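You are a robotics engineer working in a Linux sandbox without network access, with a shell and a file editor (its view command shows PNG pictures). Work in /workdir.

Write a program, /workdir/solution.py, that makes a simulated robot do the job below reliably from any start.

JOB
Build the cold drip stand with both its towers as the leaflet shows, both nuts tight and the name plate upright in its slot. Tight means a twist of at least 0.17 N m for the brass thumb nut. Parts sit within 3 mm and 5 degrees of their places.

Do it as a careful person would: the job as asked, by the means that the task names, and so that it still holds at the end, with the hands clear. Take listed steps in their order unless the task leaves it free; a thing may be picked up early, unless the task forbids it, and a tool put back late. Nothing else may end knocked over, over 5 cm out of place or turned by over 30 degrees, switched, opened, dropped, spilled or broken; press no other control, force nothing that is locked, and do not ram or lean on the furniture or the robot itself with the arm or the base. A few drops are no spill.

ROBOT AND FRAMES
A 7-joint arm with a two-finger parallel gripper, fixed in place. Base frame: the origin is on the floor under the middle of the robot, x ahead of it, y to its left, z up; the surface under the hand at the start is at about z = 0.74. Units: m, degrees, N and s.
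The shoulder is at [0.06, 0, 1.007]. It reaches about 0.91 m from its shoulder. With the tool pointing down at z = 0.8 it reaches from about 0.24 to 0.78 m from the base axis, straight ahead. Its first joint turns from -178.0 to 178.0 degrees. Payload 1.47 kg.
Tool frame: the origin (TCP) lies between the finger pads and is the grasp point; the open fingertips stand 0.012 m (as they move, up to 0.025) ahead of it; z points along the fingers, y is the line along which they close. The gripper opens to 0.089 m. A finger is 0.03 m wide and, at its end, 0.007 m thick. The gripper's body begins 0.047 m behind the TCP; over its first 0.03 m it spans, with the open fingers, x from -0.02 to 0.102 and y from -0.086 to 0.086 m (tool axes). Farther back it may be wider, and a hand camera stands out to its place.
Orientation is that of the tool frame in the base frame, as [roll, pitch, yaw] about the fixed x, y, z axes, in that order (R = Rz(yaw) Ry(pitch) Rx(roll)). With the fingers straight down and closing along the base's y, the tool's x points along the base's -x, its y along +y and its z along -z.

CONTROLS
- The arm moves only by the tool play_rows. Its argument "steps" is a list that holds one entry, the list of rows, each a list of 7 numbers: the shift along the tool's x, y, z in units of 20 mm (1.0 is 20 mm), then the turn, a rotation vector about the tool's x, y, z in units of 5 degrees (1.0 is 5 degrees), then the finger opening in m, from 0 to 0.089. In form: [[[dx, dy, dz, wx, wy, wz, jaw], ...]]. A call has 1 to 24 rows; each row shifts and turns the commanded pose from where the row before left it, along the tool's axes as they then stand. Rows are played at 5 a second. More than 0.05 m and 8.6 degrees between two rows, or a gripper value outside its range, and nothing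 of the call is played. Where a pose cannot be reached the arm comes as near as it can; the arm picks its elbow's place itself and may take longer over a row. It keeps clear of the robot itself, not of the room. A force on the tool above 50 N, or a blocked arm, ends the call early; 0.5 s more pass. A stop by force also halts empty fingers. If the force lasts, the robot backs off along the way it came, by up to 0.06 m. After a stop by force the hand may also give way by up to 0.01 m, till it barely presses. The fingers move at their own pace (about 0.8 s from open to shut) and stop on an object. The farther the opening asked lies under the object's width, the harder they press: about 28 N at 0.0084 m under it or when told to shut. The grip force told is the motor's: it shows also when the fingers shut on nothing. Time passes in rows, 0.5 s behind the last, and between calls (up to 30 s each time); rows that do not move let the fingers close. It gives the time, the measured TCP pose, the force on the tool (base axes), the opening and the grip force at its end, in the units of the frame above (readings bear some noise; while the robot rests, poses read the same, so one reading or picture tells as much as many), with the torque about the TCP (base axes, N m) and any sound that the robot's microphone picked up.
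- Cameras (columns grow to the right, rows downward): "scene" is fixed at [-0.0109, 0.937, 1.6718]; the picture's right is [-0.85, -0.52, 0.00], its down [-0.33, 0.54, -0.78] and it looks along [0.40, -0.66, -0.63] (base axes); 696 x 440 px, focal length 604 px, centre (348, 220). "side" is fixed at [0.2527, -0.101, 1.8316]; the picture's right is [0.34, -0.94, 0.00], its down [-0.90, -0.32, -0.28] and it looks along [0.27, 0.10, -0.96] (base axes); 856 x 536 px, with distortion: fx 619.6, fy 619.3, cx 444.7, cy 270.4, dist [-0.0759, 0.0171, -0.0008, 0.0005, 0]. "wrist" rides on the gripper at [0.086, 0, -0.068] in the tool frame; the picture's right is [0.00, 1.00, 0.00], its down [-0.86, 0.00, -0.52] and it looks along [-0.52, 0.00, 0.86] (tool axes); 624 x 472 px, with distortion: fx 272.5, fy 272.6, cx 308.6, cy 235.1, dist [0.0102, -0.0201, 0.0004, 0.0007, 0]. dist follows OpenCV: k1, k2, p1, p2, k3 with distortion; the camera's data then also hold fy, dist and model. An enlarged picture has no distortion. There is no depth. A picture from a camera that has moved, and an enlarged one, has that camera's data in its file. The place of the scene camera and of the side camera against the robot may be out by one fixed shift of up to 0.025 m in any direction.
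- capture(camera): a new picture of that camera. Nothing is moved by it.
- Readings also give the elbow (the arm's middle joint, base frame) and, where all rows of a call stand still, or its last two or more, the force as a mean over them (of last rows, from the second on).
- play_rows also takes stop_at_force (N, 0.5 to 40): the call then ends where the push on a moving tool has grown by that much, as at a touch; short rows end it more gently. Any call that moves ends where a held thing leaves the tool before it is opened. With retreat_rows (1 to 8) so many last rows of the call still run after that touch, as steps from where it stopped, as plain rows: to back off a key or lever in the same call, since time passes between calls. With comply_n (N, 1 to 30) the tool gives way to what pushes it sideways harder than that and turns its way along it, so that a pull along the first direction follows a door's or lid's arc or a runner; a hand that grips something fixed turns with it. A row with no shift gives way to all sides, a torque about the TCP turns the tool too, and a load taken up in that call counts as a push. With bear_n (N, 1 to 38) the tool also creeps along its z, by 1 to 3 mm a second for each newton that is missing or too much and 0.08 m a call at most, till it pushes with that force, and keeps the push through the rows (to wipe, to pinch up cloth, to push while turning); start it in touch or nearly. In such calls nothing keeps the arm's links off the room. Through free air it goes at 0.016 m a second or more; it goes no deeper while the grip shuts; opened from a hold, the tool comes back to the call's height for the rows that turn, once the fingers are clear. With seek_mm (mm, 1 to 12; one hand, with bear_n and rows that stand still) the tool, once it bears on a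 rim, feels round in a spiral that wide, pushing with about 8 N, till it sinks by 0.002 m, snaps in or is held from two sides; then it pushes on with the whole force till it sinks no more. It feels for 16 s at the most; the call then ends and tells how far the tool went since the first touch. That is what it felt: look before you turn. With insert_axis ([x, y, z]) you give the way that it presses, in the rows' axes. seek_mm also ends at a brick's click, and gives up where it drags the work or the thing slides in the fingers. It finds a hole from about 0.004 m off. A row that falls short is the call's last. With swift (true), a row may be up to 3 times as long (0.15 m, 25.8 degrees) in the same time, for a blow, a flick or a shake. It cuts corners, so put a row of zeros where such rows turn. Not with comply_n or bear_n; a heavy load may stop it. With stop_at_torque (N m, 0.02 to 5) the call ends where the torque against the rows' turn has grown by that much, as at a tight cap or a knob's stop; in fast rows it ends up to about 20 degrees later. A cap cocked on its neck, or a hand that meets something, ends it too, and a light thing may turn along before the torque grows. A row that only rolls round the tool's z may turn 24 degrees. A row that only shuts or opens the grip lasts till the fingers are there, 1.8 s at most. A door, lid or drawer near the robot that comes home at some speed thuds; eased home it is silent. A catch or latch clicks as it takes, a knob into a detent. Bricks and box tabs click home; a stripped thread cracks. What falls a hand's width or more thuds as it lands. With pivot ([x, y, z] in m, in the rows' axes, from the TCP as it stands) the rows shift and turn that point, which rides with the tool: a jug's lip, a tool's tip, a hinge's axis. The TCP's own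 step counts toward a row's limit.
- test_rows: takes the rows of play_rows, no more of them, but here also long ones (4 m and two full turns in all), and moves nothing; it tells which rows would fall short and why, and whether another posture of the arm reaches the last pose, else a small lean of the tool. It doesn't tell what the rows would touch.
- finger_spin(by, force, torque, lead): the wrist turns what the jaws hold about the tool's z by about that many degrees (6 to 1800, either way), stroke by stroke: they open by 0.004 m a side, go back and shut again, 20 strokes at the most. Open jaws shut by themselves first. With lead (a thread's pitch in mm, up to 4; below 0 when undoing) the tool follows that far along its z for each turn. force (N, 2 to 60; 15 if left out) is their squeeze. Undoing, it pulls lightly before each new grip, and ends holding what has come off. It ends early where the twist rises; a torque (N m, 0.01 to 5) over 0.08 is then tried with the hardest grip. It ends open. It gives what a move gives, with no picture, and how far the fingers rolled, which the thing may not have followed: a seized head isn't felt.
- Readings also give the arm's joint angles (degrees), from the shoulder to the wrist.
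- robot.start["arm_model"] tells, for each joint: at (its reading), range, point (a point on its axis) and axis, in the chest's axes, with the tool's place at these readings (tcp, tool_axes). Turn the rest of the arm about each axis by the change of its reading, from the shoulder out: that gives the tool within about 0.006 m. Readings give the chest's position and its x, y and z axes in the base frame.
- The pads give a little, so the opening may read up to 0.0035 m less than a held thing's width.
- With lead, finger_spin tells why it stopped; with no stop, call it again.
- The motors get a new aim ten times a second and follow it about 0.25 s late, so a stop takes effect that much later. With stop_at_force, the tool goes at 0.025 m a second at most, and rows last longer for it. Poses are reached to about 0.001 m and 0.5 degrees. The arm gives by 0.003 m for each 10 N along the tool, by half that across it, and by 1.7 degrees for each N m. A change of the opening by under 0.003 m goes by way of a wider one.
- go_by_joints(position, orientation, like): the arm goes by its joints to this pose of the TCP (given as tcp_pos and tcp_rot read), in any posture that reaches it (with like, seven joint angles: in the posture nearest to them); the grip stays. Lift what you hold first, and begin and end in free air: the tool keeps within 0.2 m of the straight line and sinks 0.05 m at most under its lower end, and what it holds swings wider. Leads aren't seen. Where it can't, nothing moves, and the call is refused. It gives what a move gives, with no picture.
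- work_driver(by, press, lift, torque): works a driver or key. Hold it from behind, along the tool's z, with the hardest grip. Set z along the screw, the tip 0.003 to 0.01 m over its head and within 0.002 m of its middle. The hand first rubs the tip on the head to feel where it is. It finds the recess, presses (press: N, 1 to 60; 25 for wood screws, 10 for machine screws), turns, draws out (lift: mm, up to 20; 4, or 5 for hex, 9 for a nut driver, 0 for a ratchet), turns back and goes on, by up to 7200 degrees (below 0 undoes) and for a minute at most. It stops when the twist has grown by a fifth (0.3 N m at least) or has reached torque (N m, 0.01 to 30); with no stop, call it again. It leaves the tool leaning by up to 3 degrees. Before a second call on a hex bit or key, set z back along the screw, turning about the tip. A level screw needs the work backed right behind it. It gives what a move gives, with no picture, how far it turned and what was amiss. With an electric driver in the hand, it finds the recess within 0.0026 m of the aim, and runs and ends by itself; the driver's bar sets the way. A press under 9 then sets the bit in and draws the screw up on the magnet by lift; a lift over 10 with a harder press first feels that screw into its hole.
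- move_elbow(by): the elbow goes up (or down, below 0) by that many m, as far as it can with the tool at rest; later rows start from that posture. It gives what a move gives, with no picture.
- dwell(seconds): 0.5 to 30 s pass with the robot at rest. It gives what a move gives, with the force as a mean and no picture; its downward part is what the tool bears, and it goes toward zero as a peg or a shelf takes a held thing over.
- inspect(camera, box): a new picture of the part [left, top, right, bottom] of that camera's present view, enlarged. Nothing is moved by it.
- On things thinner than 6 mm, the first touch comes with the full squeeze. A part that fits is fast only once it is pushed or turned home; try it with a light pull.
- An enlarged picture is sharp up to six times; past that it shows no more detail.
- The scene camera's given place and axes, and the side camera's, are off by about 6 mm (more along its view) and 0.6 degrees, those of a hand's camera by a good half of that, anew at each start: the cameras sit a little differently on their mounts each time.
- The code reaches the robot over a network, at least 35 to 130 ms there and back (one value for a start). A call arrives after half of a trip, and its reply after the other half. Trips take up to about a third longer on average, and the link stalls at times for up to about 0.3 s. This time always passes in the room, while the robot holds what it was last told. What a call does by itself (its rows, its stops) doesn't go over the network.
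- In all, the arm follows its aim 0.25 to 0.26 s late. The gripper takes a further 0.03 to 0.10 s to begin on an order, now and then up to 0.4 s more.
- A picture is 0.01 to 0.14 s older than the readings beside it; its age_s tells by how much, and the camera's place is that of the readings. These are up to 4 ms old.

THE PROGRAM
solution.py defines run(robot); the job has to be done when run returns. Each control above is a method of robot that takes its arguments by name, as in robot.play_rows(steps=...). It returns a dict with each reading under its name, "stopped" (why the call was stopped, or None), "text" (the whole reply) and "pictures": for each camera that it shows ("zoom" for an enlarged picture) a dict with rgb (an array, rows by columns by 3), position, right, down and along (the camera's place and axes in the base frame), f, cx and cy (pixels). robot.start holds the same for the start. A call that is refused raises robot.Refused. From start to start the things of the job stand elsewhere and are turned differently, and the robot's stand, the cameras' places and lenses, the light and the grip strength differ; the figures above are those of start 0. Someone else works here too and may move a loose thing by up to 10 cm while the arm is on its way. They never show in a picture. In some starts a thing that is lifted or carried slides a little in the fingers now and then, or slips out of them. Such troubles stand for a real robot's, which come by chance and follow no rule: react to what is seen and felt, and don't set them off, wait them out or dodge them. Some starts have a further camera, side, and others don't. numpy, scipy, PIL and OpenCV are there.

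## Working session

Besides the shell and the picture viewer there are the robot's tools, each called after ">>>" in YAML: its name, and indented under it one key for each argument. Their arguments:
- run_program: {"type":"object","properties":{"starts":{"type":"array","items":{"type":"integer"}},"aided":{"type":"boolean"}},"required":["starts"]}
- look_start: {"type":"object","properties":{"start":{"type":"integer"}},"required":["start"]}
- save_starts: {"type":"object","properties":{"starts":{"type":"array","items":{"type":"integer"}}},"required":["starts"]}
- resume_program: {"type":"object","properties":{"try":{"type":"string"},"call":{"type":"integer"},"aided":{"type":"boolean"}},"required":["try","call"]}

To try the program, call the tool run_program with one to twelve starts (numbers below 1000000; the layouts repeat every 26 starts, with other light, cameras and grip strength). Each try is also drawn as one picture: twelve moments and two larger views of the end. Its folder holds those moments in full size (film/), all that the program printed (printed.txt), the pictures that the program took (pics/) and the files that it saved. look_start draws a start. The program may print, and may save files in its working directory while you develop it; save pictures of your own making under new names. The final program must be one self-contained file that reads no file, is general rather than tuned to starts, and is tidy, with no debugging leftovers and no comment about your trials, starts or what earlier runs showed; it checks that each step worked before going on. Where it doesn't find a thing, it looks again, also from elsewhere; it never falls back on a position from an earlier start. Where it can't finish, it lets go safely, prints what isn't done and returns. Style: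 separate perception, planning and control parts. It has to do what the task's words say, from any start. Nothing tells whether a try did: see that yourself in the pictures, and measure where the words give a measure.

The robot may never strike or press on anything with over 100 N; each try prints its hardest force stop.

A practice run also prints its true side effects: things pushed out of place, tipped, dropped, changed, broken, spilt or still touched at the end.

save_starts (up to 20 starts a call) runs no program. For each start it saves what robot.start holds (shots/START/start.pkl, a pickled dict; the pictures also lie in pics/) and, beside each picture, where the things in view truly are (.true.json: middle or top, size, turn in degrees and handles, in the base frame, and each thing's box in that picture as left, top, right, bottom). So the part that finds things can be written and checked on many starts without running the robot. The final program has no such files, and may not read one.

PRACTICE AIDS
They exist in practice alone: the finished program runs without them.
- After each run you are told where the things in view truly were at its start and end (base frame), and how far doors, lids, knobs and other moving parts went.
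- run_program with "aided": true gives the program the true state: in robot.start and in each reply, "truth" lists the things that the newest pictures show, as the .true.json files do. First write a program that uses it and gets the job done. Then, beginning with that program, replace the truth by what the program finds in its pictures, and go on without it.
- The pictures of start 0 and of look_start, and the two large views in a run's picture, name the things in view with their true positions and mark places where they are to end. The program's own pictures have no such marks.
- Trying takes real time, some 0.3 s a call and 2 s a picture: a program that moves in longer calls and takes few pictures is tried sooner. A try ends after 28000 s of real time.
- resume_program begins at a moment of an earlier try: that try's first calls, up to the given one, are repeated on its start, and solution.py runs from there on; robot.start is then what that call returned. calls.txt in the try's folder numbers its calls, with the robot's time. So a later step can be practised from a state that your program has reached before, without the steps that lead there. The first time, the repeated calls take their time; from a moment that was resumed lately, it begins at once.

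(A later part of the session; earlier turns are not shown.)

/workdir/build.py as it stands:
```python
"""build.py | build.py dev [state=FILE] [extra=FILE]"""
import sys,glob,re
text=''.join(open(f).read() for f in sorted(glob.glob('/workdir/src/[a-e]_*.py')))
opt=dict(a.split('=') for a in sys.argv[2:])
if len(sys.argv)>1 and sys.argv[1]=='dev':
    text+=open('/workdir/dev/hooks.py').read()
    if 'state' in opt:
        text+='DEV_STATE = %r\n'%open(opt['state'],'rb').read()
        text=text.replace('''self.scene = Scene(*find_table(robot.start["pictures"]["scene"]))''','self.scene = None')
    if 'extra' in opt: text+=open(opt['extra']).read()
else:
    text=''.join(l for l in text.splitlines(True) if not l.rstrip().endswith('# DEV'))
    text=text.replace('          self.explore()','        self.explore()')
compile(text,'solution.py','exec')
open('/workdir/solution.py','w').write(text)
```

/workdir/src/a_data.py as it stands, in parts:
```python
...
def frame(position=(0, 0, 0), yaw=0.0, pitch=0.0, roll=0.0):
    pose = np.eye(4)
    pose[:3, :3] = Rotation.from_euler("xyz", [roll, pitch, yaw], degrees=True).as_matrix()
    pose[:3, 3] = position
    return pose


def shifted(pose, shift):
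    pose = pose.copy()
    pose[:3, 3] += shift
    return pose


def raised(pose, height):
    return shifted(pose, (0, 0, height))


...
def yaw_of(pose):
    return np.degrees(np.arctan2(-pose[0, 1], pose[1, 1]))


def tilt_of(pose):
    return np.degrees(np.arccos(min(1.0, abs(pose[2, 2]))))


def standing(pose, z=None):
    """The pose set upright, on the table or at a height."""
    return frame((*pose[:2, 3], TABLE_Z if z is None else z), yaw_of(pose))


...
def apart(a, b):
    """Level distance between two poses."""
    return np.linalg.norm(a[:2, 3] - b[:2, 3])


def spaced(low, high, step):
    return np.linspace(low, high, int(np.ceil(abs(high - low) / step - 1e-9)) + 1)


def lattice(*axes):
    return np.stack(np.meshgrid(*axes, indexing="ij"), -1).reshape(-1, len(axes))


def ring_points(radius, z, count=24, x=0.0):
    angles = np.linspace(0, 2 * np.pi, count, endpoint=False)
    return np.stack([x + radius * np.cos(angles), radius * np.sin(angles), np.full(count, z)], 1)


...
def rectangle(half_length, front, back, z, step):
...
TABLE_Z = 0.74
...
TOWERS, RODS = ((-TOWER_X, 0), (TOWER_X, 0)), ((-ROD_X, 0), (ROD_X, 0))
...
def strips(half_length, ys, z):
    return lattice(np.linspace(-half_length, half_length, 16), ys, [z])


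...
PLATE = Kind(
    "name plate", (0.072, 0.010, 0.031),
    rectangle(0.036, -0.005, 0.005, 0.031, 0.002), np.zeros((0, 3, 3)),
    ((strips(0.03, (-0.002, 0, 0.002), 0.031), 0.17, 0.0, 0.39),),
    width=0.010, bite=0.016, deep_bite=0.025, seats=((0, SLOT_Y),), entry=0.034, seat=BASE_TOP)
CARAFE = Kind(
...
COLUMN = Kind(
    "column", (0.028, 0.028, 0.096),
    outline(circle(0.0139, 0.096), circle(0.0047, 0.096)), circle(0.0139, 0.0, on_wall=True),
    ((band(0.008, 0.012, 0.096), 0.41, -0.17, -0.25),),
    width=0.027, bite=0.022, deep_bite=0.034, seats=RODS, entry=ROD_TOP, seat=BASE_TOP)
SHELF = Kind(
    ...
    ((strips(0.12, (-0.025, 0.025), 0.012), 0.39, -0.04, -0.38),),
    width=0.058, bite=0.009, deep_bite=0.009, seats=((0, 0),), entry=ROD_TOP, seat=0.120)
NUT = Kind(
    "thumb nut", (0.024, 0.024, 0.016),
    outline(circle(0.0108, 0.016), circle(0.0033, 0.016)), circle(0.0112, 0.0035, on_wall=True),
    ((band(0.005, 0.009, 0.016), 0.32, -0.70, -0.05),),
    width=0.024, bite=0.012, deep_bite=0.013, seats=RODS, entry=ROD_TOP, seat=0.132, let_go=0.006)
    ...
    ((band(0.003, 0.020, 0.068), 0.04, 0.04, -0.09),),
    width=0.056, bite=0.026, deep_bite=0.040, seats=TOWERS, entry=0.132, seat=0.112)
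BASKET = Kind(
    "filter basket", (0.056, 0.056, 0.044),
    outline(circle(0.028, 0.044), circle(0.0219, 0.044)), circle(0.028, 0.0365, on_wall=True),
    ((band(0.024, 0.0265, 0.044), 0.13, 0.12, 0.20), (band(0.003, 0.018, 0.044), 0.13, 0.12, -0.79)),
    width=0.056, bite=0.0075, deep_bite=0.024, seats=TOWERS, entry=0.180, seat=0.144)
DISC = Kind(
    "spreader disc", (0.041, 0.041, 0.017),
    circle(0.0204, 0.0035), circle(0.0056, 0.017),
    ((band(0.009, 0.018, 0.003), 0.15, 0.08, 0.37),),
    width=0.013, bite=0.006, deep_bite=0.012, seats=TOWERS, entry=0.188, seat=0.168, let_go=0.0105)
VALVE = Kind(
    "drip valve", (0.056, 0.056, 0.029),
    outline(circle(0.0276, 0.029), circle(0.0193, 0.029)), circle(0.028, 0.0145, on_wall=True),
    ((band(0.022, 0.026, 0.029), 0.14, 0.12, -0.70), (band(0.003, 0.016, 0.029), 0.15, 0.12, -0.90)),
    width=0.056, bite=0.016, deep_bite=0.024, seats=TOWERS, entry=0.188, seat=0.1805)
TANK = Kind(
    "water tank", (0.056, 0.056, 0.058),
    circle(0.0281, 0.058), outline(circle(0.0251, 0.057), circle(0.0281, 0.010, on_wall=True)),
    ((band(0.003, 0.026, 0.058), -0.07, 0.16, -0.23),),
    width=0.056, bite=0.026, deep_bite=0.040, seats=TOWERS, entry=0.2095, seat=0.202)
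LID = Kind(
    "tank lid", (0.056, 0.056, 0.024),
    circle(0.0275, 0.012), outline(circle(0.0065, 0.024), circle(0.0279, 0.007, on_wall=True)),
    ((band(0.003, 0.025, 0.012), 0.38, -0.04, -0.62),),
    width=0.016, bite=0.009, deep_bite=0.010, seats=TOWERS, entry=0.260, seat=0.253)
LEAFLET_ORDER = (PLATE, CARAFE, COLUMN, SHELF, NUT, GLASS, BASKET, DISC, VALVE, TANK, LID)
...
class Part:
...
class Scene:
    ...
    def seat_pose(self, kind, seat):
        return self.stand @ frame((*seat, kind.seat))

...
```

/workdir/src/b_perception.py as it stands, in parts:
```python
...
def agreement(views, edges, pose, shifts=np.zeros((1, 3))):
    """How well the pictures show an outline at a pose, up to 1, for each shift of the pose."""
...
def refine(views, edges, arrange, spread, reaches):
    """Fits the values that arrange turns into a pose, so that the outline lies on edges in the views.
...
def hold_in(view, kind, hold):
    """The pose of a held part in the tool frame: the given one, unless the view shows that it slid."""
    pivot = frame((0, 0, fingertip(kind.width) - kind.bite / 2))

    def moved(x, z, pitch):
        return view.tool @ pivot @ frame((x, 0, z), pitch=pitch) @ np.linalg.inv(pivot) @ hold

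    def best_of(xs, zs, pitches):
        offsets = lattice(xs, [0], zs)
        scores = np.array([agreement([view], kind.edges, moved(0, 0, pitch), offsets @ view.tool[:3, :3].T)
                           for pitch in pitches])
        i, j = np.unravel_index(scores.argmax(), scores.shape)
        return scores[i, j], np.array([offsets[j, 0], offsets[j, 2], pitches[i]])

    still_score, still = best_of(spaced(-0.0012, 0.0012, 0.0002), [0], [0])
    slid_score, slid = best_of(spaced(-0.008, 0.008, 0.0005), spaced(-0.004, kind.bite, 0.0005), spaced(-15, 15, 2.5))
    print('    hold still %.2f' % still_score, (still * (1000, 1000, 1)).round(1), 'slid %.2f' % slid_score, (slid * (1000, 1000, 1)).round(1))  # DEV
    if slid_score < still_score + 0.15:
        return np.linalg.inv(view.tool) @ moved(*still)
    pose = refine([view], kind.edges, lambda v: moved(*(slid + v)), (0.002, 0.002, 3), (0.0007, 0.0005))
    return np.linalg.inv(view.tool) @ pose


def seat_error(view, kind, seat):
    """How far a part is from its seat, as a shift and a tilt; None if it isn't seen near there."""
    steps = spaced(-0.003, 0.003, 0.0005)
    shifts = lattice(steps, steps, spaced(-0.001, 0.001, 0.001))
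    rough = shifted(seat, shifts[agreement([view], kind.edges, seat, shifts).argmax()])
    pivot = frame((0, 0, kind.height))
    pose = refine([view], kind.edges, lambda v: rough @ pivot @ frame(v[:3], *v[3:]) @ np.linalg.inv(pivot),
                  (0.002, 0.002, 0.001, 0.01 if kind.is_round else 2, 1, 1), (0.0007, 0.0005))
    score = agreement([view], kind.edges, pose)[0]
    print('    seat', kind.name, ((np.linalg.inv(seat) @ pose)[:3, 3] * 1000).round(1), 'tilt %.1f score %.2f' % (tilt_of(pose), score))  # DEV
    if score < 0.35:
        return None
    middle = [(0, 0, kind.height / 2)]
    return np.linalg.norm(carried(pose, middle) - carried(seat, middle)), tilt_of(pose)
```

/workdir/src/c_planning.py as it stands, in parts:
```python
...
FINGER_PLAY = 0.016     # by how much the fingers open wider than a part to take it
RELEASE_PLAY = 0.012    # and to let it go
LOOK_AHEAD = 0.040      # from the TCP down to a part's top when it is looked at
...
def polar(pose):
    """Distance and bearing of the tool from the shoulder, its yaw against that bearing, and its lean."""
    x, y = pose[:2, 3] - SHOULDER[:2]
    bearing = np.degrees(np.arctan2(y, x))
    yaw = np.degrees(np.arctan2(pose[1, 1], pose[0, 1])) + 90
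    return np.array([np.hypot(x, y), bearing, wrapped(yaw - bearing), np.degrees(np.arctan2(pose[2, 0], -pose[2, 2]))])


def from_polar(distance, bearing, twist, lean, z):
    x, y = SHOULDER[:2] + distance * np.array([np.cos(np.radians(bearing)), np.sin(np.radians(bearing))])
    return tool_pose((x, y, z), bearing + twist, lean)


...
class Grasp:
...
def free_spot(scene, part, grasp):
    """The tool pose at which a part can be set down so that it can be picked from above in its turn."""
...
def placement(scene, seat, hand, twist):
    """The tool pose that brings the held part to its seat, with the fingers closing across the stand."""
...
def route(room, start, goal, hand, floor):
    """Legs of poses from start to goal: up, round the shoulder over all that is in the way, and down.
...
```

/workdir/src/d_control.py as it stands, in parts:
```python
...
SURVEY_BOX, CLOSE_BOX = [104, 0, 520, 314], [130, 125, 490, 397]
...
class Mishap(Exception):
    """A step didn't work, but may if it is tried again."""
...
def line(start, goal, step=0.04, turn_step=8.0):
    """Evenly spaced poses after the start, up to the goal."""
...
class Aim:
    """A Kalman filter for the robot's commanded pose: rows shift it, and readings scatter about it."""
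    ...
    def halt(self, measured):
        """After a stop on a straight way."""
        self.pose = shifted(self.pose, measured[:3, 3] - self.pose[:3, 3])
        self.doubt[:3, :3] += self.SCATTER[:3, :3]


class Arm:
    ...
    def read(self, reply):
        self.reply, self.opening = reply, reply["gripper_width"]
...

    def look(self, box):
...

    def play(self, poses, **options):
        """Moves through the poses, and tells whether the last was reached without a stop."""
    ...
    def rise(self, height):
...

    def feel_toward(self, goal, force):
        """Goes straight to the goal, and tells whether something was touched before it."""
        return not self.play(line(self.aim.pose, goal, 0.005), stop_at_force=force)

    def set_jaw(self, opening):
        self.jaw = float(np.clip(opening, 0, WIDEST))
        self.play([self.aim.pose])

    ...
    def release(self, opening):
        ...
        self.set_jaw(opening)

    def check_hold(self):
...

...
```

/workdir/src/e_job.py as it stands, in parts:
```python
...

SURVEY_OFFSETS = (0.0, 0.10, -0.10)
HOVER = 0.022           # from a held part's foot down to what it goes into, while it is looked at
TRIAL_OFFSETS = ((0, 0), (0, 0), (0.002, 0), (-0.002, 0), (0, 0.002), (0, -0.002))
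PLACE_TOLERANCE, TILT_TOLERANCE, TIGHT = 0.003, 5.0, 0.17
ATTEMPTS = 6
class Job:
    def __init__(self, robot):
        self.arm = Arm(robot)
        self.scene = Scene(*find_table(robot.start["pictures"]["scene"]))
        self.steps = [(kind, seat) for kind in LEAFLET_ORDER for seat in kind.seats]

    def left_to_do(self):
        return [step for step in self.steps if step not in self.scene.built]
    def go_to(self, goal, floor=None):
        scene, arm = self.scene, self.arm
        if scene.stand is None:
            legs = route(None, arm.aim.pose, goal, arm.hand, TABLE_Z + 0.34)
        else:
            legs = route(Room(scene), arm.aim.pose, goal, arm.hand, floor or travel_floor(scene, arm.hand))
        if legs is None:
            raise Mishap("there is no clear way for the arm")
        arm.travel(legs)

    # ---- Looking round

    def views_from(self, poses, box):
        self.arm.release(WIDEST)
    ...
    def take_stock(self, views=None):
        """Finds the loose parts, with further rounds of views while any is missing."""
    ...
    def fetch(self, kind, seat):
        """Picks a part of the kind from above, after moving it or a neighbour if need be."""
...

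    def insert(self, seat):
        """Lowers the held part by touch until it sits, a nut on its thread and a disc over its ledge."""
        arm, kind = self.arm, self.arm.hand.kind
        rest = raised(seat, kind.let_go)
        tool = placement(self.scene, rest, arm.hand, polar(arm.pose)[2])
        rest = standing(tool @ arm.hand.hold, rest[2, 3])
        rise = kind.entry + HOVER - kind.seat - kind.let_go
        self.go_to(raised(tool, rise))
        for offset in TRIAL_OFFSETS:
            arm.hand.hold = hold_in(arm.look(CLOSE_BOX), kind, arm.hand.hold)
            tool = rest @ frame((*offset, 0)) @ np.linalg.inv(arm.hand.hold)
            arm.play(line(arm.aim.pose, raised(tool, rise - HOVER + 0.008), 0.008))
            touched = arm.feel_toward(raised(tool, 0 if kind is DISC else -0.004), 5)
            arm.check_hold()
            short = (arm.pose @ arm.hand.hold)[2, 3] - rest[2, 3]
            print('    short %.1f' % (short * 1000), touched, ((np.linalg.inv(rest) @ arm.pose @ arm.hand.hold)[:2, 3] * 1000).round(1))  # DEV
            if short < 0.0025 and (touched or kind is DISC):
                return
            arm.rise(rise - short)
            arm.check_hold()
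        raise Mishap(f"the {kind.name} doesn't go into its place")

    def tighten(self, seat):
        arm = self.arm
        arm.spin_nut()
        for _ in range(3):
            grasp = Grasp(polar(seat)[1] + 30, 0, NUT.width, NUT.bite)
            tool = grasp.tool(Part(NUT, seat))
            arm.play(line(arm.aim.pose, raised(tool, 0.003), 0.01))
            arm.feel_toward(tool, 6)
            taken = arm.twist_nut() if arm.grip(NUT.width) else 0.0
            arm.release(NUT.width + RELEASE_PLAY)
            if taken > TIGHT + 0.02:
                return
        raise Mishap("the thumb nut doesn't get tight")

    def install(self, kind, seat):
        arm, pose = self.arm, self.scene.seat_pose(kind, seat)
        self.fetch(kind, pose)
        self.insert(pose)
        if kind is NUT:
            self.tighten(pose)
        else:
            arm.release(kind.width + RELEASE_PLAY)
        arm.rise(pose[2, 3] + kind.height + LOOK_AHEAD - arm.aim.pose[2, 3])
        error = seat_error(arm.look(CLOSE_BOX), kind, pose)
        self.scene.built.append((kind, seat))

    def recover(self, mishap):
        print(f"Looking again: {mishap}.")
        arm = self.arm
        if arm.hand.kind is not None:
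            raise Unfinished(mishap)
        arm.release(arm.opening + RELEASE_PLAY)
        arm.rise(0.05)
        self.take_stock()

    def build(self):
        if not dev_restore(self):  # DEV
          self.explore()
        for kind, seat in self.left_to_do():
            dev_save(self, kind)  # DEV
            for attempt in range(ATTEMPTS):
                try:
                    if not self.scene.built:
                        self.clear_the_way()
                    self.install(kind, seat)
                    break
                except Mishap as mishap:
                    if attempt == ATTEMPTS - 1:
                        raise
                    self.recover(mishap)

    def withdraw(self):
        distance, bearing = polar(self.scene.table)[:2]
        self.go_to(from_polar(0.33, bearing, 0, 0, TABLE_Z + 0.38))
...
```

```bash
cd /workdir; cat > dev/ed.py <<'E'
class Ed:
    def __init__(s,f): s.f='/workdir/src/'+f; s.s=open(s.f).read()
    def rep(s,a,b):
        assert s.s.count(a)==1,(s.s.count(a),a)
        s.s=s.s.replace(a,b); open(s.f,'w').write(s.s)
    def between(s,a,b,new):
        i=s.s.index(a); j=s.s.index(b,i+1) if b else len(s.s)
        s.s=s.s[:i]+new+s.s[j:]; open(s.f,'w').write(s.s)
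E
python3 - <<'E'
exec(open('/workdir/dev/ed.py').read())
a=Ed('a_data.py')
a.rep('''"name plate", (0.072, 0.010, 0.031),
    rectangle(0.036, -0.005, 0.005, 0.031, 0.002), np.zeros((0, 3, 3)),
    ((strips(0.03, (-0.002, 0, 0.002), 0.031), 0.17, 0.0, 0.39),),
    width=0.010, bite=0.016,''','''"name plate", (0.072, 0.010, 0.033),
    rectangle(0.0358, -0.005, 0.005, 0.0328, 0.002), np.zeros((0, 3, 3)),
    ((strips(0.03, (-0.002, 0, 0.002), 0.033), 0.17, 0.0, 0.39),),
    width=0.010, bite=0.020,''')
a.rep("width=0.027, bite=0.022, deep_bite=0.034","width=0.027, bite=0.030, deep_bite=0.034")
a.rep("width=0.058, bite=0.009, deep_bite=0.009","width=0.058, bite=0.0105, deep_bite=0.0105")
a.rep("width=0.056, bite=0.026, deep_bite=0.040, seats=TOWERS, entry=0.132","width=0.056, bite=0.032, deep_bite=0.040, seats=TOWERS, entry=0.132")
a.rep("width=0.056, bite=0.026, deep_bite=0.040, seats=TOWERS, entry=0.2095","width=0.056, bite=0.032, deep_bite=0.040, seats=TOWERS, entry=0.2095")
a.rep("width=0.056, bite=0.016, deep_bite=0.024","width=0.056, bite=0.018, deep_bite=0.024")
a.rep("width=0.016, bite=0.009, deep_bite=0.010","width=0.016, bite=0.010, deep_bite=0.010")
a.rep("width=0.013, bite=0.006, deep_bite=0.012, seats=TOWERS, entry=0.188, seat=0.168, let_go=0.0105","width=0.013, bite=0.010, deep_bite=0.012, seats=TOWERS, entry=0.188, seat=0.168, let_go=0.0145")
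b=Ed('b_perception.py')
b.between("def seat_error(",None,'''def pose_near(view, kind, seat):
    """The pose of a part that sits within a few mm of its seat, or None if it isn't seen there."""
    steps = spaced(-0.004, 0.004, 0.0005)
    shifts = lattice(steps, steps, [0])
    rough = shifted(seat, shifts[agreement([view], kind.edges, seat, shifts).argmax()])
    pivot = frame((0, 0, kind.height))
    level = refine([view], kind.edges, lambda v: rough @ frame((v[0], v[1], 0), v[2] * (not kind.is_round)),
                   (0.002, 0.002, 2), (0.0007, 0.0005))
    pose = refine([view], kind.edges, lambda v: level @ pivot @ frame(v[:3], 0, *v[3:]) @ np.linalg.inv(pivot),
                  (0.002, 0.002, 0.001, 1, 1), (0.0007, 0.0005))
    scores = [agreement([view], kind.edges, fit)[0] for fit in (level, pose)]
    print('    seat', kind.name, ((np.linalg.inv(seat) @ level)[:2, 3] * 1000).round(1), 'free', ((np.linalg.inv(seat) @ pose)[:3, 3] * 1000).round(1), 'tilt %.1f scores %.2f %.2f' % (tilt_of(pose), *scores))  # DEV
    if max(scores) < 0.4:
        return None
    return level if scores[0] > scores[1] - 0.15 else pose
''')
b.rep("if slid_score < still_score + 0.15:","if slid_score < still_score + 0.2:")
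d=Ed('d_control.py')
d.rep('''    def feel_toward(''','''    def trim(self, goal):
        """Goes to a goal nearby, and takes out what the reading shows of its level error."""
        for _ in range(4):
            self.play(line(self.aim.pose, goal, 0.008))
            if apart(self.pose, goal) < 0.0006:
                break
            self.aim.halt(self.pose)

    def feel_toward(''')
d.rep('''        """After a stop on a straight way."""''','''        """Takes the measured position as the commanded one, as after a stop on a straight way."""''')
d.rep('''    def set_jaw(''','''    def elbow_has_strayed(self):
        return abs(self.reply["joint angles"][2]) > 30

    def straighten_elbow(self):
        joints, (_, bearing, twist, _) = self.reply["joint angles"], polar(self.pose)
        self.read(self.robot.go_by_joints(position=self.reply["tcp_pos"], orientation=self.reply["tcp_rot"],
                                          like=[bearing, joints[1], 0, joints[3], 0, joints[5], -twist]))
        print('    straighten', joints, self.reply['joint angles'], self.reply['t'])  # DEV
        self.aim = Aim(self.pose)

    def set_jaw(''')
e=Ed('e_job.py')
e.rep('''        scene, arm = self.scene, self.arm
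        if scene.stand is None:
            legs = route(None, arm.aim.pose, goal, arm.hand, TABLE_Z + 0.34)
''','''        scene, arm = self.scene, self.arm
        if arm.hand.kind is None and arm.elbow_has_strayed():
            distance, bearing, twist, _ = polar(arm.pose)
            self.follow_route(from_polar(np.clip(distance, 0.4, 0.5), bearing, twist, 0, TABLE_Z + 0.40), floor)
            arm.straighten_elbow()
        self.follow_route(goal, floor)

    def follow_route(self, goal, floor):
        scene, arm = self.scene, self.arm
        if scene.stand is None:
            legs = route(None, arm.aim.pose, goal, arm.hand, TABLE_Z + 0.34)
''')
e.rep("TRIAL_OFFSETS = ((0, 0), (0, 0), (0.002, 0), (-0.002, 0), (0, 0.002), (0, -0.002))",
      "SEARCH = np.r_[np.zeros((2, 3)), ring_points(0.0013, 0, 4), ring_points(0.0026, 0, 8)]")
e.rep('''        self.steps = [(kind, seat) for kind in LEAFLET_ORDER for seat in kind.seats]
''','''        self.steps = [(kind, seat) for kind in LEAFLET_ORDER for seat in kind.seats]
        self.off_centre = {}    # for each seat, the shift of its topmost part
''')
e.between("    def insert(","    def tighten(",'''    def insert(self, seat, off_centre):
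        """Lowers the held part by touch until it sits, a nut on its thread and a disc over its ledge."""
        arm, kind = self.arm, self.arm.hand.kind
        tool = placement(self.scene, raised(seat, kind.let_go), arm.hand, polar(arm.pose)[2])
        rest = standing(tool @ arm.hand.hold, seat[2, 3] + kind.let_go)
        entry = kind.entry - kind.seat - kind.let_go
        self.go_to(raised(tool, entry + HOVER))
        arm.hand.hold = hold_in(arm.look(CLOSE_BOX), kind, arm.hand.hold)
        tool, short = rest @ np.linalg.inv(arm.hand.hold), entry
        for offset in SEARCH:
            arm.trim(shifted(tool, off_centre + offset + (0, 0, short + 0.003)))
            short = self.lower(rest)
            if short < 0.0025:
                break
        else:
            arm.rise(entry + HOVER - short)
            raise Mishap(f"the {kind.name} doesn't go into its place")
        if kind.seats is not RODS and kind is not DISC and apart(arm.pose, tool) > 0.0008:
            arm.feel_toward(raised(tool, short + 0.001), 3)
            self.lower(rest)

    def lower(self, rest):
        """Lowers the held part as long as it gives way, and tells how far it stays over the rest pose."""
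        arm, kind = self.arm, self.arm.hand.kind
        short = (arm.pose @ arm.hand.hold)[2, 3] - rest[2, 3]
        while True:
            beyond = 0 if kind is DISC else 0.004
            touched = arm.feel_toward(raised(arm.aim.pose, -short - beyond), 10 if kind is COLUMN else 5)
            arm.check_hold()
            before, short = short, (arm.pose @ arm.hand.hold)[2, 3] - rest[2, 3]
            print('    short %.1f' % (short * 1000), touched, ((arm.pose @ arm.hand.hold - rest)[:2, 3] * 1000).round(1))  # DEV
            if short < 0.0025 or before - short < 0.007:
                return short

''')
e.between("    def install(","    def build(",'''    def install(self, kind, seat):
        arm, pose = self.arm, self.scene.seat_pose(kind, seat)
        self.fetch(kind, pose)
        self.insert(pose, self.off_centre.get(seat, np.zeros(3)) * (1 if kind is DISC else 0.5 * (kind in STACKED)))
        if kind is NUT and not DEV_SKIP:  # DEV
          if kind is NUT:
            self.tighten(pose)
        else:
            arm.release(kind.width + RELEASE_PLAY)
        arm.rise(pose[2, 3] + kind.height + LOOK_AHEAD - arm.aim.pose[2, 3])
        found = pose_near(arm.look(CLOSE_BOX), kind, pose)
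        if found is not None and kind is not DISC:
            self.off_centre[seat] = (found - pose)[:3, 3] * (1, 1, 0)
        self.scene.built.append((kind, seat))

    def put_back(self):
        """Sets the held part down on a free spot."""
        arm = self.arm
        kind = arm.hand.kind
        part = Part(kind, standing(arm.pose @ arm.hand.hold))
        spot = free_spot(self.scene, part, Grasp(yaw_of(arm.pose), 0, kind.width, kind.bite))
        self.go_to(raised(spot, 0.025))
        arm.feel_toward(raised(spot, -0.004), 4)
        part.pose = standing(arm.pose @ arm.hand.hold)
        arm.release(kind.width + FINGER_PLAY)
        self.scene.loose.append(part)
        arm.rise(0.05)

    def recover(self, mishap):
        print(f"Looking again: {mishap}.")
        arm = self.arm
        if arm.hand.kind is not None:
            return self.put_back()
        arm.look(SURVEY_BOX)  # DEV
        arm.release(arm.opening + RELEASE_PLAY)
        arm.rise(0.05)
        self.take_stock()

''')
e.rep('''                    if attempt == ATTEMPTS - 1:
                        raise
''','''                    if attempt >= 1 and self.arm.hand.kind is None and not any(p.kind is kind for p in self.scene.loose):  # DEV
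                        print('SKIPPED', kind.name); self.scene.built.append((kind, seat)); break  # DEV
                    if attempt == ATTEMPTS - 1:
                        raise
''')
e.rep("SURVEY_OFFSETS = (0.0, 0.10, -0.10)","SURVEY_OFFSETS = (0.0, 0.10, -0.10)\nSURVEY_OFFSETS = (0.0,)  # DEV\nDEV_SKIP = True  # DEV\nSTACKED = (BASKET, DISC, VALVE, TANK, LID)")
E
python3 build.py dev
```

```text
(no output)
```

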